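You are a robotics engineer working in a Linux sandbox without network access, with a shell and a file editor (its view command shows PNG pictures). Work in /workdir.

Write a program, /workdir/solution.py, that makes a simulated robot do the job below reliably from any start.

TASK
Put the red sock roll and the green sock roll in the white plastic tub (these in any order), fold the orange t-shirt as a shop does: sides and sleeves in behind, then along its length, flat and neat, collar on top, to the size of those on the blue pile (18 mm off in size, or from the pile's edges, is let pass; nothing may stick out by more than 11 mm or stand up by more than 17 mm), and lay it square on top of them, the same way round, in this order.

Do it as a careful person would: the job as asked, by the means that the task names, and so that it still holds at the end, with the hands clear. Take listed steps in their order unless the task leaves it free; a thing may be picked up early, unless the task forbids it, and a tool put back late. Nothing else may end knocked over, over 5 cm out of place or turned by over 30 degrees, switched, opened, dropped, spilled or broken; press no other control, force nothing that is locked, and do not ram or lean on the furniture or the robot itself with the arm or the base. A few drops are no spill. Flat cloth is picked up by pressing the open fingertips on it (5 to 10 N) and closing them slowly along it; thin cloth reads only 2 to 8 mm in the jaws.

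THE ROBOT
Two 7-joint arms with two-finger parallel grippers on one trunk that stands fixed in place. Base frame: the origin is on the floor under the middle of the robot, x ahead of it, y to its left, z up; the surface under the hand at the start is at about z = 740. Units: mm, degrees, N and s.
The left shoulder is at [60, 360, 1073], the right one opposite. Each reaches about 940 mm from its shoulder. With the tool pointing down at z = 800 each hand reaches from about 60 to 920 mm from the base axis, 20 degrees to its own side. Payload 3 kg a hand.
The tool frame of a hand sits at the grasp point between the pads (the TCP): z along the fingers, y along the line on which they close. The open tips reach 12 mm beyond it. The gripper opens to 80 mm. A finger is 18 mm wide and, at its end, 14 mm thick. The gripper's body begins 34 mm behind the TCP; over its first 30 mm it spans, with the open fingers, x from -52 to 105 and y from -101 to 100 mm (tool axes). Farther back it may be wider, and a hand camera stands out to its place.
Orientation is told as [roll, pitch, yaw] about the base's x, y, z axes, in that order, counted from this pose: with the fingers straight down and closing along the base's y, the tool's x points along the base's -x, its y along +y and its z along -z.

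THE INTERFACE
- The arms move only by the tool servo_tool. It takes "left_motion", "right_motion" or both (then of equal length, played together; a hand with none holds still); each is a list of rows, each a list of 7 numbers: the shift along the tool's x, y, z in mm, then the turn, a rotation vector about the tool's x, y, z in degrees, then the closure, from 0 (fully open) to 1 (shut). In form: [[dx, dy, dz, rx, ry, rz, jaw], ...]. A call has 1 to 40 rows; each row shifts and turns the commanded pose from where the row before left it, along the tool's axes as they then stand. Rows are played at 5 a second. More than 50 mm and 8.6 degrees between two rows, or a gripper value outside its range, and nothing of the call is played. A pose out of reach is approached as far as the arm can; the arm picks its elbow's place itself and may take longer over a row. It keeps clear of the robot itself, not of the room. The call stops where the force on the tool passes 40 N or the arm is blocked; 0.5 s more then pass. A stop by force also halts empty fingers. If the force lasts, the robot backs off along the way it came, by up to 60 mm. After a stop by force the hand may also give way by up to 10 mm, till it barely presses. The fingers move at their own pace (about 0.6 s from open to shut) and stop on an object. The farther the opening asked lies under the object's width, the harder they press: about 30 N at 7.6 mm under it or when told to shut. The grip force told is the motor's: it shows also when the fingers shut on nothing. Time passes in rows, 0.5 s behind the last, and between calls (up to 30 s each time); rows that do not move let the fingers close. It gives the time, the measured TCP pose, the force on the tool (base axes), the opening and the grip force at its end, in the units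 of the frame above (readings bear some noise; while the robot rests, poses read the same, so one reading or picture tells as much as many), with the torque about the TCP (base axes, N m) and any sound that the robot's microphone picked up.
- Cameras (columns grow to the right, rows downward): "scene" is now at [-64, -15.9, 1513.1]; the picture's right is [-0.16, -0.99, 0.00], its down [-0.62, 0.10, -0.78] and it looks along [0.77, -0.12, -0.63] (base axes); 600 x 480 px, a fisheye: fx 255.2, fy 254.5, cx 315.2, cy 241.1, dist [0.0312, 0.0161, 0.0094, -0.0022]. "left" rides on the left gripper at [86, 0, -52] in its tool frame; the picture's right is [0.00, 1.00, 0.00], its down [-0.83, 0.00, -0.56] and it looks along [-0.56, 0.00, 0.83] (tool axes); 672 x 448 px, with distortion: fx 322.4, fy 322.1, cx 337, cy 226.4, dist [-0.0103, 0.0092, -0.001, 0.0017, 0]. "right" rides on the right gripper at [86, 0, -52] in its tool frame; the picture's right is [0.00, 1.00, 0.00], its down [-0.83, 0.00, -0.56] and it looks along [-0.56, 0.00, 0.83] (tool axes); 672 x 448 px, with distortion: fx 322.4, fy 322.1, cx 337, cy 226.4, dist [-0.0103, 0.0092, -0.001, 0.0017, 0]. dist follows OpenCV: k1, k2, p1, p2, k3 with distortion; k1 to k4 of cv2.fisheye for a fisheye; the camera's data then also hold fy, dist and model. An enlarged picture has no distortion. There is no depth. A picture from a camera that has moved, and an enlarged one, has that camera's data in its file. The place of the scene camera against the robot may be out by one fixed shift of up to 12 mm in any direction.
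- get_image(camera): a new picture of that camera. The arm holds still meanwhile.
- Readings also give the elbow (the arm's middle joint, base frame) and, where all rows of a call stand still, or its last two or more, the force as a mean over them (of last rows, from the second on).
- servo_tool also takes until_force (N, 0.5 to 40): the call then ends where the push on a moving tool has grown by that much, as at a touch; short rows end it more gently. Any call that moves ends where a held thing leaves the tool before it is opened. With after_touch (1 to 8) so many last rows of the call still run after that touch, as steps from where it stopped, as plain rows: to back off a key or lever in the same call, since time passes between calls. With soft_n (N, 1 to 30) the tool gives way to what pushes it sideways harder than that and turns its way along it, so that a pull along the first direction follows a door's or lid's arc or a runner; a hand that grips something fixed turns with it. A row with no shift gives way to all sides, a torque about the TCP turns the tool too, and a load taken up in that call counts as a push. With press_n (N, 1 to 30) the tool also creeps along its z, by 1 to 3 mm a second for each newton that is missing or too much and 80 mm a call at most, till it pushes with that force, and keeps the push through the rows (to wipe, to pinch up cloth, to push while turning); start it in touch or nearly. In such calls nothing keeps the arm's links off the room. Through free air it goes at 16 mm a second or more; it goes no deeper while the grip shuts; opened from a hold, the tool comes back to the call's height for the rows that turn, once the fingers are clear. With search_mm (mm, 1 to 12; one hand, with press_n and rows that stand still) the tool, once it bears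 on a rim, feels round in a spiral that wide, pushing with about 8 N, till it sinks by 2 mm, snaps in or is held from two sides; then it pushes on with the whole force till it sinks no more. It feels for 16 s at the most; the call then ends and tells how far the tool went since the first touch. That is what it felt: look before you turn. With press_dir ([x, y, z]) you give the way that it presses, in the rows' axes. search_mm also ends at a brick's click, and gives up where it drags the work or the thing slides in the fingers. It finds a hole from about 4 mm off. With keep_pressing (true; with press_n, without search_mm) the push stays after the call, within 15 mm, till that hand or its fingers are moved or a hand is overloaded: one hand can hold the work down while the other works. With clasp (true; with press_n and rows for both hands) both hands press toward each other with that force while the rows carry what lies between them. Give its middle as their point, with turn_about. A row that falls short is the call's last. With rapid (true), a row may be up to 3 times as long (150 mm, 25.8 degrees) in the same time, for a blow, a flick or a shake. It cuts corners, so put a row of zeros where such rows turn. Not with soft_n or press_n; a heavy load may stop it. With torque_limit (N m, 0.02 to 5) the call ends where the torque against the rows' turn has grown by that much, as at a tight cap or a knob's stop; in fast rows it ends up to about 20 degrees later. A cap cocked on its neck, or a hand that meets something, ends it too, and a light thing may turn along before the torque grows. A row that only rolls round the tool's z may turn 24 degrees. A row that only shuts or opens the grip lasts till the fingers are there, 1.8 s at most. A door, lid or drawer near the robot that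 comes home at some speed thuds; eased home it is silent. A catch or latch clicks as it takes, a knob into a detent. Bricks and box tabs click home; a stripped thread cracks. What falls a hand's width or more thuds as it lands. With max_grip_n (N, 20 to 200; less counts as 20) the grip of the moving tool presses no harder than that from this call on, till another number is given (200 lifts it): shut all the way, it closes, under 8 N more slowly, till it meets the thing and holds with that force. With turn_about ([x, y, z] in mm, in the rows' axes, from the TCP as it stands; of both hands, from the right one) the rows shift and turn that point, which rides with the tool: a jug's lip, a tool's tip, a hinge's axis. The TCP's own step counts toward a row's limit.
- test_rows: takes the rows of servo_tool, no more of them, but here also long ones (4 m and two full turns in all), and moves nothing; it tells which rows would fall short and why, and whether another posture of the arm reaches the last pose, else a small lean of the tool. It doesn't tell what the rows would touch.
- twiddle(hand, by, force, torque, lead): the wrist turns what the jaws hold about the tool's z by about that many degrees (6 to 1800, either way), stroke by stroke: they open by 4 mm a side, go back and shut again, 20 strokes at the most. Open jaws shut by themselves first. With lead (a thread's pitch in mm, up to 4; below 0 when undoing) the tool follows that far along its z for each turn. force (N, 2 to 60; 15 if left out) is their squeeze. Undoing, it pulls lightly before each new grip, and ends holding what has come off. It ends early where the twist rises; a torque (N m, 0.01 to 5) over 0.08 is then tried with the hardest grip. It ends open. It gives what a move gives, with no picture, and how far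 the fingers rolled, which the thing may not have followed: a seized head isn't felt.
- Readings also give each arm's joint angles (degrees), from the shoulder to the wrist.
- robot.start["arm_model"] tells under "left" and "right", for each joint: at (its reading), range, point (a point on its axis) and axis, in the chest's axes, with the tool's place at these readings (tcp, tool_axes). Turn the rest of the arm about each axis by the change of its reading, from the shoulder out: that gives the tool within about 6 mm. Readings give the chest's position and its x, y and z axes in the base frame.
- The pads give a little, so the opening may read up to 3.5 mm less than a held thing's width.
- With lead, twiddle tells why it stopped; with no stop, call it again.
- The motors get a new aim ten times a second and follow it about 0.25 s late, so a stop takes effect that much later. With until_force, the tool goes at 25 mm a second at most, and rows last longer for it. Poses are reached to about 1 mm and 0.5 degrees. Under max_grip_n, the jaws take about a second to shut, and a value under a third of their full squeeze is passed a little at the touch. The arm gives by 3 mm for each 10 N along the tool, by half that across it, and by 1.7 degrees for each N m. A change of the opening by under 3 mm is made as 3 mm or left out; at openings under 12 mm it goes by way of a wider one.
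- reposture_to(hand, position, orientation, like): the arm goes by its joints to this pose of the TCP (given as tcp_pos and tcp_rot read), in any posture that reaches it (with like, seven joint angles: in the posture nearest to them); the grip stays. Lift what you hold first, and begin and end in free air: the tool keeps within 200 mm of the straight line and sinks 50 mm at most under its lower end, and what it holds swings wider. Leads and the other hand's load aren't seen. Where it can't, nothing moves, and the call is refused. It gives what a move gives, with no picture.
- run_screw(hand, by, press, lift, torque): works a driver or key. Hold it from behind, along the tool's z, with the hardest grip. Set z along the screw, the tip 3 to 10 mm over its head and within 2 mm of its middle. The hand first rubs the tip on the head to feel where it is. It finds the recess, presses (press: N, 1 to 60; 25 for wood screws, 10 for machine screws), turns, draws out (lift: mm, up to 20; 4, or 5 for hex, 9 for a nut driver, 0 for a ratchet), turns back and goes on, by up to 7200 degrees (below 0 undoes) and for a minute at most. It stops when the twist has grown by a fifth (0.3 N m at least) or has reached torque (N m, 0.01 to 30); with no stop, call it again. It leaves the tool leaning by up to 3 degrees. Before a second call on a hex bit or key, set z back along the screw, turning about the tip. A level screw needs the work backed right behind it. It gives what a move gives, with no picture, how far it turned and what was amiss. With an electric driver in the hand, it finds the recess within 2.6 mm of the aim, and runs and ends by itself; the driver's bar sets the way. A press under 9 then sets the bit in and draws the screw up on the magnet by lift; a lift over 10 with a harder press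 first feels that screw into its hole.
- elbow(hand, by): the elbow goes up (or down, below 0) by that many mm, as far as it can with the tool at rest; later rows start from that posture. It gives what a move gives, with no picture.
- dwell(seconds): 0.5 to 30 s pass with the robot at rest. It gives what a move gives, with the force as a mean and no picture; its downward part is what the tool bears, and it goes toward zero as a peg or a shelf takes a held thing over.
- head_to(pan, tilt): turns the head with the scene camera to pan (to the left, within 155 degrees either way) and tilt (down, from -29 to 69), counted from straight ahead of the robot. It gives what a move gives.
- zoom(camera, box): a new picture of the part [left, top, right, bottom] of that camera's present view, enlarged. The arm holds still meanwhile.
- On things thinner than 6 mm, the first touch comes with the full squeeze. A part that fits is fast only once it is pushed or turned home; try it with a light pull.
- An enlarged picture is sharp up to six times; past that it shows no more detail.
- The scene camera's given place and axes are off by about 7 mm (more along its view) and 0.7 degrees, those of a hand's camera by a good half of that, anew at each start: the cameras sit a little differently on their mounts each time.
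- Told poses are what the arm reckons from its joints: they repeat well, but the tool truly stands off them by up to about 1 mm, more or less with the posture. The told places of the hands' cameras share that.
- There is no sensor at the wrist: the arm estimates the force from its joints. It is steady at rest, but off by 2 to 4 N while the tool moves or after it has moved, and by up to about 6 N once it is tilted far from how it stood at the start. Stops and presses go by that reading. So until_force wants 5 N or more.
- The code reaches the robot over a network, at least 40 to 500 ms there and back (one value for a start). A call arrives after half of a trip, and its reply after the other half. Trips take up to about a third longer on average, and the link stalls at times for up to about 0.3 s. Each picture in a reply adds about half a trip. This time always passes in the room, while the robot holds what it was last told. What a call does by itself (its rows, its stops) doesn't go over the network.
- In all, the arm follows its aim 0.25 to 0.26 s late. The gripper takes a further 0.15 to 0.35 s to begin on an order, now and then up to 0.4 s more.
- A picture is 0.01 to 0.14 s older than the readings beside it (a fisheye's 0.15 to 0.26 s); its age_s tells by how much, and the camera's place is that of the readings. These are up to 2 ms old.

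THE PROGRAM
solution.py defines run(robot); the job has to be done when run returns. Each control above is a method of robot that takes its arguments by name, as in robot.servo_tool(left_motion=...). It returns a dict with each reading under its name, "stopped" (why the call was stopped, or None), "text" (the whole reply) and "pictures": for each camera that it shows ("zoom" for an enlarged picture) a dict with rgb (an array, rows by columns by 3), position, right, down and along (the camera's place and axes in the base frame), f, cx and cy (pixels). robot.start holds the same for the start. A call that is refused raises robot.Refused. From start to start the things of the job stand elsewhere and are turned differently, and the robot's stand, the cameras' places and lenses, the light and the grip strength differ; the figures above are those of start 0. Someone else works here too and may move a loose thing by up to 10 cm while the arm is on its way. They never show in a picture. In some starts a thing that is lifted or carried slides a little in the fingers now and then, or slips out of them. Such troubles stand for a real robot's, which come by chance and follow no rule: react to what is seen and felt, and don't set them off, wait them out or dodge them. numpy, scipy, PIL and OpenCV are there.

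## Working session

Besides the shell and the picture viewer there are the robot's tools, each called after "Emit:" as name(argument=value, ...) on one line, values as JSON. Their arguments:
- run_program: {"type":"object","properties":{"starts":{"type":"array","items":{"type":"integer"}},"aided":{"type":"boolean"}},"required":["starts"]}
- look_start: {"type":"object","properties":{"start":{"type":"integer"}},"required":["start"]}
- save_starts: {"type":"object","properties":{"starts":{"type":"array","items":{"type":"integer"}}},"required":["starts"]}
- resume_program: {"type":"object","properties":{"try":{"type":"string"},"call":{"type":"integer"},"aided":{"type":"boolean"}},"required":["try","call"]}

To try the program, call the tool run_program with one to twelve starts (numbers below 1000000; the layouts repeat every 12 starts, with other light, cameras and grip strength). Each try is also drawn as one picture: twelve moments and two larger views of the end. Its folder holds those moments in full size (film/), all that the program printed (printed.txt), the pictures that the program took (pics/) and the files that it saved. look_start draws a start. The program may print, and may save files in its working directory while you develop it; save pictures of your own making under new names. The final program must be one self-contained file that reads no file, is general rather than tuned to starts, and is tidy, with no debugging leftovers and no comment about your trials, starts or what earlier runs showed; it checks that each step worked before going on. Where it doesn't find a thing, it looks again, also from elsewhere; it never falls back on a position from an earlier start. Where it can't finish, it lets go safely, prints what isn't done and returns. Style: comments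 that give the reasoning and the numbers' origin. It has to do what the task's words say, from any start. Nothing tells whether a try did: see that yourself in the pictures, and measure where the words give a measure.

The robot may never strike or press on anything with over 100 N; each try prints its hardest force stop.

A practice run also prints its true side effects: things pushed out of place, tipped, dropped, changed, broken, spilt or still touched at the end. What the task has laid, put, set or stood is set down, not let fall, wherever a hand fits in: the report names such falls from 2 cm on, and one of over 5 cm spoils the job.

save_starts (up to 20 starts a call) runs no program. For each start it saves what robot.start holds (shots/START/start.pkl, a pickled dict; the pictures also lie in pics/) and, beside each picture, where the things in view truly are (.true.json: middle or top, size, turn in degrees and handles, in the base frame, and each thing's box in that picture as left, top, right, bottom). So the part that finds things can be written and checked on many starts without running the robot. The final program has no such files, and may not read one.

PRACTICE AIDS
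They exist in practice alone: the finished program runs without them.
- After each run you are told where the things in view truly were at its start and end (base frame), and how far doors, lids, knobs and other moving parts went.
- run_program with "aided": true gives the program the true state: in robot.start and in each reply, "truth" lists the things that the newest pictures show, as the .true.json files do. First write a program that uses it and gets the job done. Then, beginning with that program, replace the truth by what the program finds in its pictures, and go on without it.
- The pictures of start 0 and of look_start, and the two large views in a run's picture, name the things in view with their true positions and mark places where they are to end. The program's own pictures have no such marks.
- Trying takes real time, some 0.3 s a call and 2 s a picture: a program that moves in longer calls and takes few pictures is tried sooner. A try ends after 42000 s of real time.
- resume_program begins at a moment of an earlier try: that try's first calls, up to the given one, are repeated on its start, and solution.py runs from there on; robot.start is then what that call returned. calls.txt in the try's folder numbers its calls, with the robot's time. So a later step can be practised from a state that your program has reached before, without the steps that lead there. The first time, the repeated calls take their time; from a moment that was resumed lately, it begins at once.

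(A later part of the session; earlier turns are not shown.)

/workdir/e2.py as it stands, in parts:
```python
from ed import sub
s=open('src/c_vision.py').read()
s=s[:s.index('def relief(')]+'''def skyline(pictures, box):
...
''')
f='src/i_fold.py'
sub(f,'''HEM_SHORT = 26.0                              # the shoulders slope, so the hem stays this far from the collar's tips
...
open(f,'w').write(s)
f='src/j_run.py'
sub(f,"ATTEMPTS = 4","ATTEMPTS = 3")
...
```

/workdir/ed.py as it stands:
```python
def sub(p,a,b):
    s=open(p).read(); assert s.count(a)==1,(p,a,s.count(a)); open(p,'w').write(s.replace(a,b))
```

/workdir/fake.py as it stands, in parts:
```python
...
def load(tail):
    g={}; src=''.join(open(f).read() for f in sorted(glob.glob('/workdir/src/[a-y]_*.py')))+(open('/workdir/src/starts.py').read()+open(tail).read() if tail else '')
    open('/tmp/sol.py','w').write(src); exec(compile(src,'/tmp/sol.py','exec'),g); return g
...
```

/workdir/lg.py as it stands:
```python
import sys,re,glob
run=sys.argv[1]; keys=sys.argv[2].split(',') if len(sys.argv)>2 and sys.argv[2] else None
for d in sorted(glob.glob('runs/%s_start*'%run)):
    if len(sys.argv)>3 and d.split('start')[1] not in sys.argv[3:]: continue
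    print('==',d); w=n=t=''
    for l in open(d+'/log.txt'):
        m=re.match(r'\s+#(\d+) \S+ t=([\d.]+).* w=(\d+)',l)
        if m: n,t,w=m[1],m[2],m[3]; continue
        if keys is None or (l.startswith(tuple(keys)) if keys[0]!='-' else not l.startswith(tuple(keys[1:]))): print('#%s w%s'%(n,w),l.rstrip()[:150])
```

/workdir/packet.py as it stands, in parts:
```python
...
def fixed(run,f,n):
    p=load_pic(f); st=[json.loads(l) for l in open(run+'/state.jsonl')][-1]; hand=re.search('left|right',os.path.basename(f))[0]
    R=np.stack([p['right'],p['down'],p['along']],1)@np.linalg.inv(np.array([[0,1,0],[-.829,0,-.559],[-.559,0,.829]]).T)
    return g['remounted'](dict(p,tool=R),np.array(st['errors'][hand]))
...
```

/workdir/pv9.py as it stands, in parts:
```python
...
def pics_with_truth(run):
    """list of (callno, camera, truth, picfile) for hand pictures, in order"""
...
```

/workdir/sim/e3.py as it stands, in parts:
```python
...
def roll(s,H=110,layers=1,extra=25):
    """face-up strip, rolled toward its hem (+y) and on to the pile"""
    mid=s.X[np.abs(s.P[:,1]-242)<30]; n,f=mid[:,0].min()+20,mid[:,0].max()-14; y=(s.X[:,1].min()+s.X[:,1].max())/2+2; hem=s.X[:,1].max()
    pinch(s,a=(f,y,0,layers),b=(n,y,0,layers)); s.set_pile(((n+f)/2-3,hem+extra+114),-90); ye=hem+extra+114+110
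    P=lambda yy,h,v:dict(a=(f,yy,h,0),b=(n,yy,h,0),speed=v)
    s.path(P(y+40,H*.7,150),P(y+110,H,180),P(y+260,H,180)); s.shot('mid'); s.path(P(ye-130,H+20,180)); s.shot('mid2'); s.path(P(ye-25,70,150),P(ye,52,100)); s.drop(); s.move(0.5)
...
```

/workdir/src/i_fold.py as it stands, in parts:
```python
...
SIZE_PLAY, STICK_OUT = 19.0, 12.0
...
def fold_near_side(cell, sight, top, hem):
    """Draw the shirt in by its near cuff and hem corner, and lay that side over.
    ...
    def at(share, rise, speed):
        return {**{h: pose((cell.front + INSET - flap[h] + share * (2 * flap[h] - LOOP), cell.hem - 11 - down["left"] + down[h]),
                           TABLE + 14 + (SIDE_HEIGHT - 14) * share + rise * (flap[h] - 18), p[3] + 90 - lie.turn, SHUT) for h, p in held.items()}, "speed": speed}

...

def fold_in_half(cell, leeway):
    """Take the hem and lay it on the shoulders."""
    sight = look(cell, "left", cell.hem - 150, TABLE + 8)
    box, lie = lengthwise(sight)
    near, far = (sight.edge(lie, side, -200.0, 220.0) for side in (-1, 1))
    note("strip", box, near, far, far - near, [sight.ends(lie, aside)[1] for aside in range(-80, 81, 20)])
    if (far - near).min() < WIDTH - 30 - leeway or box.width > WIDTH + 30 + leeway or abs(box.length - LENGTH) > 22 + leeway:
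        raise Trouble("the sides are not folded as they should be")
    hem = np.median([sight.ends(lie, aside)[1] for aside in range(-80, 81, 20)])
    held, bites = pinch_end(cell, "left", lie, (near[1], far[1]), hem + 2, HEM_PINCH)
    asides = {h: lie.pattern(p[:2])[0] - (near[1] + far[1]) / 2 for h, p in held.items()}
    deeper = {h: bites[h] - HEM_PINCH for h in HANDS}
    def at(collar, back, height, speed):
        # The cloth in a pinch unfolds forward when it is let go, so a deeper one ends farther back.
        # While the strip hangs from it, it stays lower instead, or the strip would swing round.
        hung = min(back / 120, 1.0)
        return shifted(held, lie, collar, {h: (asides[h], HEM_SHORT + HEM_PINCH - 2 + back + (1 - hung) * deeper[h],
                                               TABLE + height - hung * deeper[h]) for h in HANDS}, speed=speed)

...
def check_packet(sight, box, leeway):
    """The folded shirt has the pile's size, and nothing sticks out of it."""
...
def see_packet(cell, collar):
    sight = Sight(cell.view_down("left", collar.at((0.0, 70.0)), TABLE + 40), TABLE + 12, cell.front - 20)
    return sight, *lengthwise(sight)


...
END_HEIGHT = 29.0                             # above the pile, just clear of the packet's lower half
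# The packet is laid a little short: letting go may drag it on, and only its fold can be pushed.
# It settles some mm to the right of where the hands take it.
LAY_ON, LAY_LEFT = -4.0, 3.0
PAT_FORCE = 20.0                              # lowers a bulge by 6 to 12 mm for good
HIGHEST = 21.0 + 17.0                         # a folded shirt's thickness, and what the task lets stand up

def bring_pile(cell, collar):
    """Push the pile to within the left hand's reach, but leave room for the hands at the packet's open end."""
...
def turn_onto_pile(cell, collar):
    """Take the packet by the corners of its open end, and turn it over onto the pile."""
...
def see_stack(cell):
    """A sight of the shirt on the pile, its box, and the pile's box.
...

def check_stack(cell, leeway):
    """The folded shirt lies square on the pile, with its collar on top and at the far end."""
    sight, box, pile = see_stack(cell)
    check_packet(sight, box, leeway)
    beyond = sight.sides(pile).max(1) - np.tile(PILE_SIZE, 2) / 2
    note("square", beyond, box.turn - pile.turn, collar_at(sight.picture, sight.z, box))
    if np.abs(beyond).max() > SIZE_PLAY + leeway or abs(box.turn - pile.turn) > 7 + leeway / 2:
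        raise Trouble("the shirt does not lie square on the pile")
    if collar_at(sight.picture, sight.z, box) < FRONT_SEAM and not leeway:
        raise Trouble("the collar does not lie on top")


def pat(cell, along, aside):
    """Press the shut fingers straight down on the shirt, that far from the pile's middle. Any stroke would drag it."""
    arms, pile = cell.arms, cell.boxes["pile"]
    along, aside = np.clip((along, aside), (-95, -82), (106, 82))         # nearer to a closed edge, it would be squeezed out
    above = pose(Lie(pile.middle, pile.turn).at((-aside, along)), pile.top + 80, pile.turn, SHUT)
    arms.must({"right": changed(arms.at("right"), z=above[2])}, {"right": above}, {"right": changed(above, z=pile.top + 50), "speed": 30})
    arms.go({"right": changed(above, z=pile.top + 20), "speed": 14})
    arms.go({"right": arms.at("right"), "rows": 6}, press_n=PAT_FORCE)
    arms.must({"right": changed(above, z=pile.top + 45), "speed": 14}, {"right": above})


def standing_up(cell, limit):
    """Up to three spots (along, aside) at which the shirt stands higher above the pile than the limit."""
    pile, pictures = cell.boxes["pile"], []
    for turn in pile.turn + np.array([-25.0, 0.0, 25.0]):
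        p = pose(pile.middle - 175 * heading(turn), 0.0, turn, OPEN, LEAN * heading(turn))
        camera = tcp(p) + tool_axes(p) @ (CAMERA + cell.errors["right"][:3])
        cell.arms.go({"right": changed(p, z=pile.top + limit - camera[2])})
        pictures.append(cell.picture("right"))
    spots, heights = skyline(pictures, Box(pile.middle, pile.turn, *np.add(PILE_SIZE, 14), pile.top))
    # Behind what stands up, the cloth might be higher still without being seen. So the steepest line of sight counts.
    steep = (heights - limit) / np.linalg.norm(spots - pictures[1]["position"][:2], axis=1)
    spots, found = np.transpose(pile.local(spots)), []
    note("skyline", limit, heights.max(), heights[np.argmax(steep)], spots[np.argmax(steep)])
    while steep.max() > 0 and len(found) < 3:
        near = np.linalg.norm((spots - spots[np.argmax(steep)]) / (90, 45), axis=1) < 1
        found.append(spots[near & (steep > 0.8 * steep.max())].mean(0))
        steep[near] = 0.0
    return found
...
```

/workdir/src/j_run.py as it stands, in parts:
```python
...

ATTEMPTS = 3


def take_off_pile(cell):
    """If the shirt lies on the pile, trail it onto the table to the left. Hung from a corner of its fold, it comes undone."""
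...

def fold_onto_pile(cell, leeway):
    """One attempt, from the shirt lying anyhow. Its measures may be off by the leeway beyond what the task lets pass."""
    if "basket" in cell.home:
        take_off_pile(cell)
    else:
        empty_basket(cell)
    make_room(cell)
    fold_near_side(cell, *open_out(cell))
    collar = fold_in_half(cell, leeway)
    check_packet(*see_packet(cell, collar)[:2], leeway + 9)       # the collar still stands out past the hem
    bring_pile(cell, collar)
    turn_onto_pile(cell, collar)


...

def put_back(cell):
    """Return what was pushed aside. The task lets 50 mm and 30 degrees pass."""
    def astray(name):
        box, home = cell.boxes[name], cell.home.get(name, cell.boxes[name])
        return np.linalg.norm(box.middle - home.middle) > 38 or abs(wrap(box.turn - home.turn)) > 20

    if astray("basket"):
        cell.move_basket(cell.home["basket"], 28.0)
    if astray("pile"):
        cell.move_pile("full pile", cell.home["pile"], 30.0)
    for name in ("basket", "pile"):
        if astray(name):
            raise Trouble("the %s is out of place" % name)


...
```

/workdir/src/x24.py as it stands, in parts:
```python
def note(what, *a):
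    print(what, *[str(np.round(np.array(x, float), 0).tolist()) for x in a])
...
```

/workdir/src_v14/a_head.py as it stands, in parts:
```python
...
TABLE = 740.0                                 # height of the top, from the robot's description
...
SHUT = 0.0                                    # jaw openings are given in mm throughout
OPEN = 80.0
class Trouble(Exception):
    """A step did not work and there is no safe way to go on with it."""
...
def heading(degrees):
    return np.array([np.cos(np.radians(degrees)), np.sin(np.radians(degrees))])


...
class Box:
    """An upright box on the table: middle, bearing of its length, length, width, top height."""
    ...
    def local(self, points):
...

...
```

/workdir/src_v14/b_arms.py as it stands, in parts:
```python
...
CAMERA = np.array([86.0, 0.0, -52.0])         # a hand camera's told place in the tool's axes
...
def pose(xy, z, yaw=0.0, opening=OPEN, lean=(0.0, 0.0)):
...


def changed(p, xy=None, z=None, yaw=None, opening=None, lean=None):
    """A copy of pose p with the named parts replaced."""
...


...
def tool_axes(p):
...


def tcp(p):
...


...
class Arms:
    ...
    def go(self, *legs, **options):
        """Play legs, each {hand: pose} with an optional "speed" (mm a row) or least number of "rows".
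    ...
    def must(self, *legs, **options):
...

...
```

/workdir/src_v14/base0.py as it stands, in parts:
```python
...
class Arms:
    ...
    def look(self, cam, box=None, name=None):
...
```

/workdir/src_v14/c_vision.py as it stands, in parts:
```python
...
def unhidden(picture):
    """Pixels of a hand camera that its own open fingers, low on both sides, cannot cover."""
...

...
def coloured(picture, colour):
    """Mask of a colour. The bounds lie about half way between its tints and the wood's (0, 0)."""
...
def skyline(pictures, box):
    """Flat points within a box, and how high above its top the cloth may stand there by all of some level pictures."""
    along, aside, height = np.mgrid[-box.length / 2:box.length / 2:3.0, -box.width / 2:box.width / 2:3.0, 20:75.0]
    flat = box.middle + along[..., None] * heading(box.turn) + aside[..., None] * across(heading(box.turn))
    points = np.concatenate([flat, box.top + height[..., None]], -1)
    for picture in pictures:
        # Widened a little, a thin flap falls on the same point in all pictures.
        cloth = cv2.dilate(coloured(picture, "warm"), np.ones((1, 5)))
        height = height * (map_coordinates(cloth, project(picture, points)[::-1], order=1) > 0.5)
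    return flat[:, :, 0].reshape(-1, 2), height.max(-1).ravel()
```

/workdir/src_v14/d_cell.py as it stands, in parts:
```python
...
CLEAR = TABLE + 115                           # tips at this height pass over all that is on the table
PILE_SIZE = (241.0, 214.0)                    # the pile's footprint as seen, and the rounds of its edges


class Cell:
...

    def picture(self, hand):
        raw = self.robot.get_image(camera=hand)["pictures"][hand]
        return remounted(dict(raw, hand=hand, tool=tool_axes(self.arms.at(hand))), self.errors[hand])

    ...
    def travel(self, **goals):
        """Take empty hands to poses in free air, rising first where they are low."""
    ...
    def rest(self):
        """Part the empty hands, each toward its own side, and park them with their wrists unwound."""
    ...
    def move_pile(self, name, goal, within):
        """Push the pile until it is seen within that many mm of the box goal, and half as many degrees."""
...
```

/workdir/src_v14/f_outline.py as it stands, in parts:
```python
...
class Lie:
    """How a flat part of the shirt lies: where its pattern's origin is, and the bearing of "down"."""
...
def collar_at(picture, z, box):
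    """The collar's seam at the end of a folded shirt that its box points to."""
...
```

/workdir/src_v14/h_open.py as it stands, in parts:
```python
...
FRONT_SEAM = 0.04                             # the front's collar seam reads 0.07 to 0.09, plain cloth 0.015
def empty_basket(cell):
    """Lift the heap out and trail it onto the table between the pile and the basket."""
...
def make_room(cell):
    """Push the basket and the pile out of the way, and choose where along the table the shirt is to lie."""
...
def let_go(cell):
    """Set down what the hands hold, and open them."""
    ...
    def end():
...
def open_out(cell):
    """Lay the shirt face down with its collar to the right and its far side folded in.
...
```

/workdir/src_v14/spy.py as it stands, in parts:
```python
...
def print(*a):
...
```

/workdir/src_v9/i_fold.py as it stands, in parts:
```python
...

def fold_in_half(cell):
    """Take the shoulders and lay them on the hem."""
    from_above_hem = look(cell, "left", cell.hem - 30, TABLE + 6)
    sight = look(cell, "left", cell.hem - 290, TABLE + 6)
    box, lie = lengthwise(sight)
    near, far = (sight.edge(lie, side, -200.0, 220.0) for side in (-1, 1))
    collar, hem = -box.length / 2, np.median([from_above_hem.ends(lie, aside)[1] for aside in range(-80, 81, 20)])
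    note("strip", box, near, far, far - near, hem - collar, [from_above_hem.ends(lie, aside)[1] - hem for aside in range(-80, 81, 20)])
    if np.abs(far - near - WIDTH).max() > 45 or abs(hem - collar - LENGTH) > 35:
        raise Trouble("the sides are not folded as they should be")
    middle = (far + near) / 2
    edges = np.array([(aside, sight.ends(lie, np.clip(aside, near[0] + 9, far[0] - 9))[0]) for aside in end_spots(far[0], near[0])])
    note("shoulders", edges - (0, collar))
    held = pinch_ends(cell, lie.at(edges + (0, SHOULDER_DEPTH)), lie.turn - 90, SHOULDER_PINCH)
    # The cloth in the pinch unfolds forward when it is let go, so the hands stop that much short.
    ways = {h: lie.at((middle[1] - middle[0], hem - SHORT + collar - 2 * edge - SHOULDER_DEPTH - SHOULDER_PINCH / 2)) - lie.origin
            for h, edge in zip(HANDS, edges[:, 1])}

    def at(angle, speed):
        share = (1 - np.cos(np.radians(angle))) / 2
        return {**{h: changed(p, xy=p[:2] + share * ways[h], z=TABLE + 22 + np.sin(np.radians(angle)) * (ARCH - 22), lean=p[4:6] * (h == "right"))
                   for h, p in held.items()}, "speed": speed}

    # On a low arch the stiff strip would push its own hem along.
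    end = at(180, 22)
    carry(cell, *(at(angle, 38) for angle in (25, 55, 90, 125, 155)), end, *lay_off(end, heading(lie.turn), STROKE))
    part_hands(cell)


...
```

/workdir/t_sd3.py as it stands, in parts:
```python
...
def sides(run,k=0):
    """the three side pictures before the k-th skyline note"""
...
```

```bash
cd /workdir && cp -r src src_v15 && python3 - <<'EOF'
from ed import sub
I='src/i_fold.py'; J='src/j_run.py'; D='src/d_cell.py'; C='src/c_vision.py'
sub(I,'''# The packet is laid a little short: letting go may drag it on, and only its fold can be pushed.
# It settles some mm to the right of where the hands take it.
LAY_ON, LAY_LEFT = -4.0, 3.0
PAT_FORCE = 20.0                              # lowers a bulge by 6 to 12 mm for good
''','''LAY_ON, LAY_LEFT = 1.0, 7.0                   # the packet settles this far short and to the right of the hands' aim
PAT_FORCE = 20.0                              # lowers a bulge by 6 to 12 mm for good
SIDE_LEAN = 55.0                              # makes a hand's camera, which is tilted by 34 degrees, look level
''')
sub(I,'def fold_in_half(cell, leeway):\n    """Take the hem and lay it on the shoulders."""\n    sight = look(cell, "left", cell.hem - 150, TABLE + 8)\n',
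      'def fold_in_half(cell):\n    """Take the hem and lay it on the shoulders. Returns the lie of the collar."""\n    sight, leeway = look(cell, "left", cell.hem - 150, TABLE + 8), cell.leeway()\n')
s=open(I).read()
k=s.index('def check_stack(')
s=s[:k]+'''def check_stack(cell, leeway):
    """The folded shirt lies square on the pile, with its collar on top and at the far end."""
    sight, box, pile = see_stack(cell)
    check_packet(sight, box, leeway)
    beyond = sight.sides(pile).max(1) - np.tile(PILE_SIZE, 2) / 2
    note("square", beyond, box.turn - pile.turn, collar_at(sight.picture, sight.z, box))
    if np.abs(beyond).max() > SIZE_PLAY + leeway or abs(box.turn - pile.turn) > 7 + leeway / 2:
        raise Trouble("the shirt does not lie square on the pile")
    if collar_at(sight.picture, sight.z, box) < FRONT_SEAM and not leeway:
        raise Trouble("the collar is not seen on top")


def pat(cell, along, aside):
    """Press the shut fingers straight down on the shirt, that far from the pile's middle. Any stroke would drag it."""
    arms, pile = cell.arms, cell.boxes["pile"]
    along, aside = np.clip((along, aside), (-88, -82), (106, 82))         # nearer to a closed edge, it would be squeezed out
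    above = pose(Lie(pile.middle, pile.turn).at((-aside, along)), pile.top + 80, pile.turn, SHUT)
    arms.must({"right": above}, {"right": changed(above, z=pile.top + 50), "speed": 30})
    arms.go({"right": changed(above, z=pile.top + 20), "speed": 14})
    arms.go({"right": arms.at("right"), "rows": 6}, press_n=PAT_FORCE)
    arms.must({"right": changed(above, z=pile.top + 45), "speed": 14}, {"right": above})


def side_views(cell, height):
    """Level pictures of the pile from three sides, taken at that height above it. What is higher shows against the wall."""
    pile, pictures = cell.boxes["pile"], []
    # The wrist gets to these views from right to left. The last two serve where it falls short of one.
    for turn in pile.turn + np.array([-25.0, 0.0, 25.0, -48.0, 45.0]):
        p = pose(pile.middle - 175 * heading(turn), 0.0, turn, OPEN, SIDE_LEAN * heading(turn))
        camera = tcp(p) + tool_axes(p) @ (CAMERA + cell.errors["right"][:3])
        reached = cell.arms.go({"right": changed(p, z=pile.top + height - camera[2])})
        if reached:
            pictures.append(cell.picture("right"))
        if not reached or len(pictures) == 3:
            cell.rest()
        if len(pictures) == 3:
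            break
    if len(pictures) < 2:
        raise Trouble("the pile cannot be seen from the side")
    return pictures


def standing_up(cell, limit):
    """Up to three spots (along, aside) at which the shirt stands higher above the pile than the limit."""
    pile, pictures = cell.boxes["pile"], side_views(cell, limit)
    spots, heights = skyline(pictures, Box(pile.middle, pile.turn, *np.add(PILE_SIZE, 14), pile.top))
    # Behind what stands up, the cloth might be higher still without being seen. So the steepest line of sight counts.
    steep = (heights - limit) / np.linalg.norm(spots - pictures[1]["position"][:2], axis=1)
    spots, found = np.transpose(pile.local(spots)), []
    note("skyline", limit, heights.max(), heights[np.argmax(steep)], spots[np.argmax(steep)])
    while steep.max() > 0 and len(found) < 3:
        near = np.linalg.norm((spots - spots[np.argmax(steep)]) / (90, 45), axis=1) < 1
        found.append(spots[near & (steep > 0.8 * steep.max())].mean(0))
        steep[near] = 0.0
    return found


def pat_flat(cell):
    """Pat down what stands up. Each pat shifts the shirt by about 1 mm, so less is asked from round to round."""
    for limit in HIGHEST - np.array([5.0, 4.0, 2.0]):
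        spots = standing_up(cell, limit)
        if not spots:
            return
        for spot in spots:
            note("pat", spot)
            pat(cell, *spot)
        cell.travel(right=changed(cell.arms.at("right"), z=TABLE + 250, opening=OPEN))
    if standing_up(cell, HIGHEST):
        raise Trouble("a part of the folded shirt stands up")
'''
open(I,'w').write(s)
sub(C,'cloth = cv2.dilate(coloured(picture, "warm"), np.ones((1, 5)))','cloth = cv2.dilate(coloured(picture, "warm") * unhidden(picture), np.ones((1, 5)))')
sub(D,'''PILE_SIZE = (241.0, 214.0)                    # the pile's footprint as seen, and the rounds of its edges
''','''PILE_SIZE = (241.0, 214.0)                    # the pile's footprint as seen, and the rounds of its edges
PATIENCE = 250.0                              # s after which the shirt is not taken up anew; an attempt takes about 400
''')
sub(D,'''    def picture(self, hand):''','''    def leeway(self):
        """By how much more than the task lets pass a fold may be off. Once time is short, a rough one is better than none."""
        return 20.0 if self.arms.now["time"] > PATIENCE else 0.0

    def picture(self, hand):''')
s=open(J).read()
a=s.index('def fold_onto_pile('); b=s.index('def put_back(')
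s=s[:a]+'''def fold_onto_pile(cell):
    """One attempt, from the shirt lying anyhow."""
    if "basket" in cell.home:
        take_off_pile(cell)
    else:
        empty_basket(cell)
    make_room(cell)
    fold_near_side(cell, *open_out(cell))
    collar = fold_in_half(cell)
    check_packet(*see_packet(cell, collar)[:2], cell.leeway() + 9)    # the collar still stands out past the hem
    bring_pile(cell, collar)
    turn_onto_pile(cell, collar)
    check_stack(cell, cell.leeway() + 4)                              # seen from above, what stands up seems to stick out


def tidy_stack(cell):
    """Push the pile back to its place, flatten the shirt on it and measure that against the task's limits."""
    cell.move_pile("full pile", cell.home["pile"], 30.0)
    pat_flat(cell)
    check_stack(cell, 0.0)


def stack_shirt(cell):
    while True:
        try:
            fold_onto_pile(cell)
            try:
                return tidy_stack(cell)
            except Trouble as trouble:        # a second go at tidying risks less than folding anew
                print("The shirt is tidied again:", trouble)
                cell.rest()
                return tidy_stack(cell)
        except Trouble as trouble:
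            if cell.leeway():
                raise
            print("The shirt is taken up again:", trouble)
            let_go(cell)


'''+s[b:]
s=s.replace('ATTEMPTS = 3\n\n\n','')
open(J,'w').write(s)
EOF
sed -n 1,12p src/j_run.py
cat > t_sky4.py <<'EOF'
from packet import *
import sys
for run in sorted(glob.glob('runs/027_start*')):
    L=open(run+'/log.txt').read().split('\n')
    idxs=[i for i,l in enumerate(L) if l.startswith('skyline')]
    allp=pics_with_truth(run); d={n:(c,t,f) for n,c,t,f in allp}
    S=[json.loads(l) for l in open(run+'/state.jsonl')]
    out=[]
    for idx in idxs:
        ns=[int(re.match(r'\s+#(\d+)',l)[1]) for l in L[:idx] if ' get_i' in l][-3:]
        top=[int(re.search(r' top (\d+)',l)[1])-781 for l in L[:idx] if ' get_i' in l and 'TRUTH' in l][-1]
        P=[fixed(run,d[n][2],n) for n in ns]
        st=[s for s in S if s['n']<=ns[-1]][-1]; pile=g['Box'](*st['boxes']['pile'])
        sp,h=g['skyline'](P,g['Box'](pile.middle,pile.turn,255,228,pile.top))
        lim=P[1]['position'][2]-781
        steep=(h-lim)/np.linalg.norm(sp-P[1]['position'][:2],axis=1)
        out.append('%d/%d/%d(%d)'%(top,h.max(),h[np.argmax(steep)],lim))
    print(run,*out)
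EOF
python3 t_sky4.py
```

```text
# ---------------------------------------------------------------- the job

def take_off_pile(cell):
    """If the shirt lies on the pile, trail it onto the table to the left. Hung from a corner of its fold, it comes undone."""
    pile = cell.boxes["pile"]
    for _ in range(3):
        try:
            points = look(cell, "right", pile.middle[1], pile.top + 10).points
        except Trouble:
            return
runs/027_start24
runs/027_start25
runs/027_start26
runs/027_start27
runs/027_start28
runs/027_start29
runs/027_start30
runs/027_start31
runs/027_start32
runs/027_start33
runs/027_start34
runs/027_start35
```

```bash
cd /workdir && python3 lg.py 027 "" 24 | tail -32; sed -i 's/027_start/029_start/' t_sky4.py; python3 t_sky4.py; cat t_sk.py | head -40
```

```text
#112 w3902 spread [[ 823.8 -204.5] 98.8 m0.9] [[ 813.  -200.7] 97.0 m0.5] 435.849 0.007
#112 w3902 far fold [101.0, 60.0] [107.0, 463.0] [[ 914.2 -129.8] 97.3 m0.0] 144.535 59.673 [550.0, -115.0]
#117 w4310 strip [[648.2  51.6] 91.0 490x206]
#117 w4310 The shirt is taken up again: FORCED at fold_in_half
#117 w4310 let_go
#147 w5625 diagonal 520.0
#150 w5964 sleeve [[802.4 -23.7] 52.4 m3.5] [659.0, 246.0]
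#159 w6884 span 427.0
#164 w7251 spread [[ 721.4 -176.8] 90.1 m4.2] [[ 778.7 -197. ] 92.2 m1.0] 404.024 0.013
#170 w7672 span 427.0
#173 w7871 spread [[ 711.1 -193.6] 82.3 m1.8] [[ 716.3 -195.3] 82.1 m0.6] 426.502 0.015
#173 w7871 far fold [189.0, 60.0] [103.0, 466.0] [[ 906.3 -159.3] 93.3 m0.0] 134.299 49.509 [549.0, -30.0]
#178 w8384 strip [[651.5  42.8] 91.8 507x218] [-107.0, -100.0] [107.0, 98.0] [213.0, 198.0] [247.0, 246.0, 252.0, 224.0, 220.0, 215.0, 212.0, 207.0, 202.0]
#191 w9187 collar [[650.5  -6. ] 90.0 m0.0]
#193 w9256 collar [[650.5  -6. ] 90.0 m0.0]
#199 w9562 neat [[660.5 125.5] 92.0 263x233] 241.814 212.815 17.81 13.505
#214 w9658 pile [[ 682.9 -199.3] 3.8 232x208] [[ 684.  -200.5] 3.0 232x209] 0.099 0.021
#219 w9688 packet [[659.  126.2] 91.7 263x231] [-113.0, -112.0] [98.0, 102.0] [211.0, 214.0] [[-116.0, 117.0], [-130.0, 121.0], [-116.0, 125.0], [-108.0, 128.0],
#228 w10242 behind 0.0
#229 w10263 behind 0.0
#229 w10263 laying 125.016 -131.938 205.954 70.454 70.454
#236 w10745 stacked [[ 686.  -202.4] 0.5 241x231] [[ 682.9 -199.3] 3.8 232x208] 110.0
#236 w10745 neat [[ 686.  -202.4] 0.5 241x231] 217.654 214.654 21.193 15.361
#236 w10745 The shirt is taken up again: the folded shirt's edges are not straight
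#236 w10745 let_go
#278 w13305 diagonal 520.0
#281 w13794 sleeve [[702.5 -90.9] 40.4 m1.2] [620.0, 182.0]
#287 w14843 span 427.0
#292 w15286 spread [[ 727.8 -173.8] 62.6 m3.3] [[ 885.3 -419.3] 107.6 m3.6] 78.403 0.089
#292 w15286 The shirt is taken up again: the shirt does not lie open
#292 w15286 let_go
#314 w16522 CUTOFF
runs/029_start12 39/39/38(32) 38/37/37(32) 37/37/37(33) 37/36/36(34) 35/35/35(36) 35/35/34(38) 34/32/32(34) 31/30/28(35)
runs/029_start13 35/38/36(41) 35/38/35(40) 35/38/33(42) 34/39/34(43) 34/40/35(43) 34/41/33(47)
runs/029_start14 43/47/47(33) 43/46/46(36) 42/45/42(36) 42/43/43(38) 42/45/45(38) 42/44/44(41)
runs/029_start15 53/55/51(32) 53/55/54(32) 52/53/52(33) 52/52/52(34) 52/51/47(36) 51/51/48(39) 50/51/48(32)
runs/029_start16 34/38/35(41) 34/39/35(43) 34/40/37(45) 34/40/35(44) 34/42/38(46) 34/41/37(45) 33/37/34(39) 33/40/33(43)
runs/029_start17 38/39/37(42) 38/40/39(42) 38/40/37(44) 38/42/38(45) 38/41/41(43) 38/42/40(45) 38/37/37(35) 38/37/37(35)
runs/029_start18 35/34/34(33) 35/34/34(35) 34/36/34(37) 33/34/34(35) 33/36/32(39) 33/37/34(41) 33/33/33(34) 33/33/33(32)
runs/029_start19 30/32/31(35) 27/32/28(36) 28/34/24(43) 27/32/26(38) 27/33/33(39) 27/34/24(41) 26/29/29(32) 26/31/30(35) 27/31/25(36)
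runs/029_start32 35/38/36(42) 35/37/34(40) 35/38/36(41) 34/38/31(44) 34/39/39(43) 34/40/31(45) 34/38/34(40) 34/37/31(41) 34/38/30(44)
runs/029_start33 47/45/43(40) 45/43/43(42) 45/44/43(45) 44/42/42(42) 43/43/42(46) 43/44/42(48)
runs/029_start34 52/51/51(42) 51/51/48(38) 51/51/50(39) 51/51/51(39) 49/48/48(45) 48/46/46(46) 48/48/48(35) 46/46/44(36)
runs/029_start35 37/41/40(43) 37/40/39(41) 37/40/37(43) 37/41/37(43) 37/41/38(44) 37/42/37(45) 37/41/40(43) 37/40/39(42) 37/40/38(41) 37/41/39(42)
from packet import *
Box=g['Box']
class C:
    boxes={'pile':Box((690,-450),0,231,208,781),'tub':Box((930,-330),90,182,129,785)}
    def obstacles(s): return list(s.boxes.values())
np.set_printoptions(precision=0,suppress=True)
for xy in ((860,-98),(890,-98),(800,-50),(820,50),(600,100)):
    for turn in (0,30,60,90,120,150):
        try:
            p,c=g['sock_grip'](C(),'right',Box(xy,turn,66,42,785),[])
            print(xy,turn,p,c,'cant %.0f'%abs(p[4:6]@g['across'](g['heading'](p[3]))), g['yaw_fits']('right',p[:2],p[3]))
        except Exception as e: print(xy,turn,repr(e))
```

```bash
cd /workdir && ls -d runs/028* runs/026* | head -30; grep -l skyline runs/02[5-8]*/log.txt; python3 lg.py 027 "pat,relief,side,stacked" 25 26 27 | head -60
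```

```text
runs/028_start34
runs/028_start36
runs/028_start37
runs/028_start38
runs/028_start39
runs/028_start40
runs/028_start41
runs/028_start42
runs/028_start43
runs/028_start44
runs/028_start45
runs/028_start47
== runs/027_start25
== runs/027_start26
#175 w6372 stacked [[ 687.8 -197. ] -0.6 232x213] [[ 674.7 -208.9] 5.9 231x210] 128.0
#181 w6395 pat 70.0 [105.0, -82.0]
#185 w6577 pat 39.0 [-84.0, -59.0]
#189 w6748 pat 34.0 [-28.0, 84.0]
#193 w6926 pat 32.0 [-88.0, 3.0]
#203 w7130 pat 48.0 [103.0, -88.0]
#207 w7324 pat 43.0 [94.0, 93.0]
#211 w7542 pat 31.0 [108.0, -34.0]
#221 w7754 pat 77.0 [-108.0, 58.0]
#225 w7913 pat 71.0 [106.0, -78.0]
== runs/027_start27
#161 w6522 stacked [[ 684.9 -208.5] 2.5 236x221] [[ 681.1 -211.8] 4.8 231x208] 0.0
#167 w6537 pat 46.0 [106.0, -75.0]
#171 w6719 pat 38.0 [71.0, 68.0]
#175 w6902 pat 35.0 [-54.0, 71.0]
#179 w7101 pat 31.0 [-85.0, -86.0]
#191 w7314 stacked [[ 686.4 -208.2] 1.5 238x217] [[ 681.1 -211.8] 4.8 231x208] 0.0
#206 w7733 pat 63.0 [103.0, -55.0]ls: cannot access 'runs/026*': No such file or directory
```

```bash
cd /workdir && grep -B7 -m1 "^skyline" runs/029_start13/log.txt | cut -c1-330; echo; sed -n 1,40p runs/030_start13/log.txt | cut -c1-260
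```

```text
  #188 servo t=497.6(+1.6) w=7188 4r  R[ 630 -277  864][0 0 2] w0.0 F[2 1 0] e[ 255 -335 1334] 
  #189 servo t=500.1(+2.5) w=7195 7r  R[ 548 -296  843][  2 -42  27] w80.0 F[ 0  0 -1] e[ 253 -511 1289] right hand out of reach, approached as far as the arm can: row 7 (row 7: joint 6 at its end (1 is at the shoulder); short by 8.0 mm and 4.0 degrees)
  #190 get_i t=500.1(+0.0) w=7197 right TRUTH [[788, -192, 792], [778, -238, 792], [693, -164, 797], [696, -245, 786], [780, -188, 796]] top 816 open 0.26 CORNERS [[790, -122, 784], [569, -120, 787], [579, -320, 796], [793, -305, 794]] BLUE [705.0, -206.0] -89.0
  #191 servo t=502.2(+2.1) w=7201 4r  R[ 548 -295  844][  2 -42  27] w71.0 F[-1  0 -2] e[ 254 -496 1297] right hand out of reach, approached as far as the arm can: row 1 (row 1: joint 6 at its end (1 is at the shoulder); short by 21.0 mm and 6.0 degrees)
  #192 get_i t=502.2(+0.0) w=7203 right TRUTH [[788, -192, 792], [778, -238, 792], [693, -164, 797], [696, -245, 786], [780, -188, 796]] top 816 open 0.26 CORNERS [[790, -122, 784], [569, -120, 787], [579, -320, 796], [793, -305, 794]] BLUE [705.0, -206.0] -89.0
  #193 servo t=503.9(+1.7) w=7207 7r  R[ 548 -295  844][  2 -42  26] w71.0 F[ 0  0 -2] e[ 254 -500 1296] right hand out of reach, approached as far as the arm can: row 1 (row 1: joint 6 at its end (1 is at the shoulder); short by 23.0 mm and 7.0 degrees)
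  #194 get_i t=503.9(+0.0) w=7209 right TRUTH [[788, -192, 792], [778, -238, 792], [693, -164, 797], [696, -245, 786], [780, -188, 796]] top 816 open 0.26 CORNERS [[790, -122, 784], [569, -120, 787], [579, -320, 796], [793, -305, 794]] BLUE [705.0, -206.0] -89.0
skyline 32.0 69.0 59.0 [-10.0, -114.0]
sed: can't read runs/030_start13/log.txt: No such file or directory
```

```bash
cd /workdir && python3 - <<'EOF'
from ed import sub
I='src/i_fold.py'
sub(I,'''        cell.travel(right=changed(cell.arms.at("right"), z=TABLE + 250, opening=OPEN))
''','')
sub(I,"# The wrist gets to these views from right to left. The last two serve where it falls short of one.","# In the other order the wrist would meet its stop. The last two views serve where it falls short of one.")
sub('src/j_run.py','''# ---------------------------------------------------------------- the job

def''','''# ---------------------------------------------------------------- the job


def''')
EOF
grep -h "^square\|^neat" runs/029_start*/log.txt | cut -c1-120 | head -70
```

```text
neat [[666.4 114.7] 91.6 252x217] 239.774 210.707 9.81 9.682
neat [[ 702.  -205.2] 7.6 223x214] 214.218 209.36 4.708 10.656
square [-30.0, 0.0, 8.0, 2.0] 1.536 0.098
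neat [[ 780.6 -192. ] 1.5 145x226] 134.89 209.275 8.835 7.821
neat [[650.5 115.5] 90.0 259x208] 248.25 205.5 9.75 6.75
neat [[ 683.  -215.2] 2.5 228x209] 219.461 206.018 5.752 7.834
square [-24.0, -10.0, 11.0, 5.0] 0.471 0.098
neat [[ 751.4 -215.3] 1.0 195x208] 187.024 201.91 6.599 7.374
neat [[654.7 116.7] 89.2 254x221] 242.173 209.884 10.098 11.957
neat [[ 672.6 -200.7] 6.3 226x215] 221.645 208.642 3.727 5.798
square [-26.0, 10.0, 10.0, -7.0] 1.651 0.096
neat [[640.8 123.8] 90.0 249x207] 237.0 201.0 9.75 3.75
neat [[ 695.2 -195.1] 4.8 223x211] 210.723 207.481 8.084 9.852
square [-25.0, 2.0, 7.0, -5.0] -1.082 0.099
neat [[ 757.3 -185.1] 4.0 166x209] 156.024 206.465 6.651 15.38
neat [[647.5 118.8] 89.3 256x219] 242.043 215.858 11.9 8.746
neat [[ 665.1 -191. ] 6.8 241x217] 233.952 210.6 5.6 5.54
square [-7.0, 14.0, 7.0, -9.0] 2.176 0.1
neat [[ 675.4 -190.5] 6.2 242x215] 237.072 210.779 3.471 5.662
square [4.0, 14.0, -3.0, -10.0] 1.688 0.1
neat [[662.  120.6] 92.0 258x213] 243.017 206.772 12.716 10.767
neat [[ 676.2 -190. ] 4.2 231x215] 221.758 208.405 8.227 8.781
square [-13.0, 11.0, 3.0, -10.0] 0.53 0.094
neat [[ 682.8 -187.1] 2.2 233x214] 222.433 206.269 8.361 6.216
square [-13.0, 13.0, 9.0, -14.0] -2.01 0.087
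neat [[667.8 108. ] 90.0 254x219] 238.5 210.0 12.0 7.5
neat [[ 676.3 -232.9] 4.9 237x210] 229.108 206.795 5.669 4.548
square [-12.0, -18.0, 8.0, 14.0] 0.389 0.099
neat [[ 681.2 -228.5] 7.7 238x213] 231.061 207.843 5.427 6.867
square [-10.0, -11.0, 9.0, 10.0] 2.582 0.099
neat [[664.8 113.3] 92.4 254x217] 243.217 210.337 9.752 6.344
neat [[ 673.6 -224.9] 5.6 234x210] 231.063 204.245 3.496 5.699
square [-15.0, -18.0, 10.0, 15.0] 1.154 0.097
neat [[ 676.4 -225.5] 7.4 237x214] 233.517 206.534 6.432 7.286
square [-12.0, -16.0, 12.0, 16.0] 2.511 0.099
neat [[658.4 112.5] 91.3 253x217] 241.482 212.357 9.79 6.605
neat [[ 691.4 -212.5] -2.4 237x221] 226.297 210.609 9.327 8.609
square [3.0, 11.0, 0.0, -3.0] -4.926 0.098
neat [[ 692.2 -211. ] -1.0 241x213] 230.053 209.177 9.548 9.199
square [4.0, 6.0, 2.0, -2.0] -3.513 0.099
neat [[658.8 115.5] 90.0 260x219] 242.25 213.0 12.0 6.75
neat [[ 691.8 -207.8] 0.0 237x216] 231.0 213.0 6.0 7.5
square [5.0, 4.0, -7.0, 5.0] -3.945 0.099
neat [[ 703.  -201.7] 0.0 241x216] 234.0 214.5 5.25 5.25
square [23.0, 9.0, -17.0, 2.0] -3.945 0.098
neat [[665.8 113.7] 91.1 255x214] 243.471 210.325 9.588 9.806
neat [[ 661.7 -214.3] 6.3 235x217] 225.869 212.038 8.531 13.832
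square [-10.0, -4.0, 6.0, 6.0] 2.526 0.094
neat [[ 687.4 -214.6] 4.4 219x214] 207.545 212.55 9.491 9.319
square [-36.0, -3.0, 15.0, 4.0] 0.974 0.095
neat [[657.2 116.2] 90.0 249x216] 235.5 213.0 10.5 7.5
neat [[ 674.5 -207.8] 4.8 237x216] 234.443 211.024 3.239 12.955
square [-5.0, -2.0, 1.0, 5.0] 1.032 0.097
neat [[ 685.9 -203.1] 6.3 239x213] 235.901 211.247 2.691 13.009
square [9.0, 2.0, -11.0, 3.0] 2.546 0.096
```

```bash
cd /workdir && for d in runs/029_start*; do echo -n "${d##*_} "; grep -m1 "^variant" $d/log.txt | tr '\n' ' '; grep -B1 -m1 "^stacked" $d/log.txt | python3 -c "
import sys,re,ast,numpy as np
L=sys.stdin.read().split('\n')
c=np.array(ast.literal_eval(re.search(r'CORNERS (\[\[.*?\]\])',L[0])[1]))[:,:2]
print(L[1][8:70], 'true sides', np.round(np.linalg.norm(c-np.roll(c,1,0),axis=1)), re.search('BLUE.*',L[0])[0])"; done; cat t_true.py | head -40; python3 -c "
import json
for t in json.load(open('shots/1/pics/000_scene.true.json')): 
    if 'shirt' in t['name']: print(t)"
```

```text
start12 variant 12 -20 3 35.0 [[ 661.7 -209.7] 6.7 224x214] [[ 684.2 -205.4] 5.4 231x205] 13 true sides [203. 226. 214. 214.] BLUE [685.0, -204.0] -85.0
start13 variant 13 -20 3 38.0 [[ 657.6 -216.6] 5.1 229x209] [[ 678.3 -207.6] 3.7 232x208] 11 true sides [181. 222. 203. 216.] BLUE [679.0, -206.0] -86.0
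start14 variant 14 -20 3 35.0 [[ 660.7 -205.7] 3.9 231x213] [[ 679.7 -207.4] 3.8 232x209] 79 true sides [178. 216. 202. 216.] BLUE [683.0, -205.0] -86.0
start15 variant 15 -20 3 38.0 [[ 665.3 -199.4] 3.8 227x209] [[ 687.6 -198.6] 4.5 231x208] 13 true sides [180. 225. 202. 223.] BLUE [688.0, -196.0] -86.0
start16 variant 16 -4 20 35.0 [[ 665.1 -188.4] 6.6 240x220] [[ 673.3 -202.7] 4.7 232x210] 36 true sides [196. 228. 215. 223.] BLUE [673.0, -202.0] -85.0
start17 variant 17 -4 20 38.0 [[ 671.3 -188. ] 4.5 236x217] [[ 681.8 -199.9] 3.9 231x208] 67 true sides [197. 233. 211. 208.] BLUE [683.0, -199.0] -86.0
start18 variant 18 -4 -15 35.0 [[ 677.5 -233.6] 4.8 237x212] [[ 684.9 -215.8] 4.5 232x207] 52 true sides [179. 220. 204. 234.] BLUE [686.0, -214.0] -86.0
start19 variant 19 -4 -15 38.0 [[ 675.3 -232.1] 6.4 233x214] [[ 685.2 -208.1] 4.1 232x208] 69 true sides [191. 232. 196. 221.] BLUE [686.0, -206.0] -86.0
start32 variant 32 -4 3 35.0 [[ 690.4 -212.7] -2.5 236x221] [[ 690.3 -211.9] 2.5 230x205] 0 true sides [191. 221. 214. 224.] BLUE [692.0, -211.0] -88.0
start33 variant 33 -4 3 38.0 [[ 691.8 -207.8] 0.0 237x216] [[ 684.8 -205.2] 3.9 231x209] 0. true sides [183. 232. 203. 225.] BLUE [686.0, -204.0] -85.0
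start34 variant 34 -4 3 35.0 [[ 660.8 -214.1] 6.4 238x217] [[ 670.4 -212.1] 3.8 233x207] 12 true sides [188. 218. 213. 225.] BLUE [672.0, -208.0] -87.0
start35 variant 35 -4 3 38.0 [[ 674.  -207.5] 4.6 236x217] [[ 677.7 -203.6] 3.7 230x208] 0. true sides [195. 220. 212. 233.] BLUE [678.0, -203.0] -86.0
import sys,re,ast,numpy as np,glob
run=sys.argv[1]
for d in sorted(glob.glob('runs/%s_start*'%run)):
    L=open(d+'/log.txt').read().split('\n')
    last=None;k=0
    for l in L:
        if 'TRUTH' in l and 'BLUE' in l and 'CORNERS' in l: last=l
        if l.startswith('stacked') and last:
            k+=1
            if len(sys.argv)<3 and k>1: break
            C=np.array(ast.literal_eval(re.search(r'CORNERS (\[\[.*?\]\])',last)[1]))[:,:2]
            m=re.search(r'BLUE (\[.*?\]) (\S+)',last); c=np.array(ast.literal_eval(m[1])); yaw=float(m[2])
            yaw=(yaw+45)%90-45
            h=np.array([np.cos(np.radians(yaw)),np.sin(np.radians(yaw))]); a=np.array([-h[1],h[0]])
            Q=np.c_[(C-c)@h,(C-c)@a]
            print(d[-7:],'yaw %.1f'%yaw,'top',int(re.search(r' top (\d+)',last)[1])-781,np.round(Q).astype(int).tolist(), 'far %+.0f near %+.0f left %+.0f right %+.0f'%(Q[:,0].max()-122,-Q[:,0].min()-122,Q[:,1].max()-107.5,-Q[:,1].min()-107.5))
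  File "<string>", line 4, in <module>
    if 'shirt' in t['name']: print(t)
                  ~^^^^^^^^
TypeError: string indices must be integers, not 'str'
```

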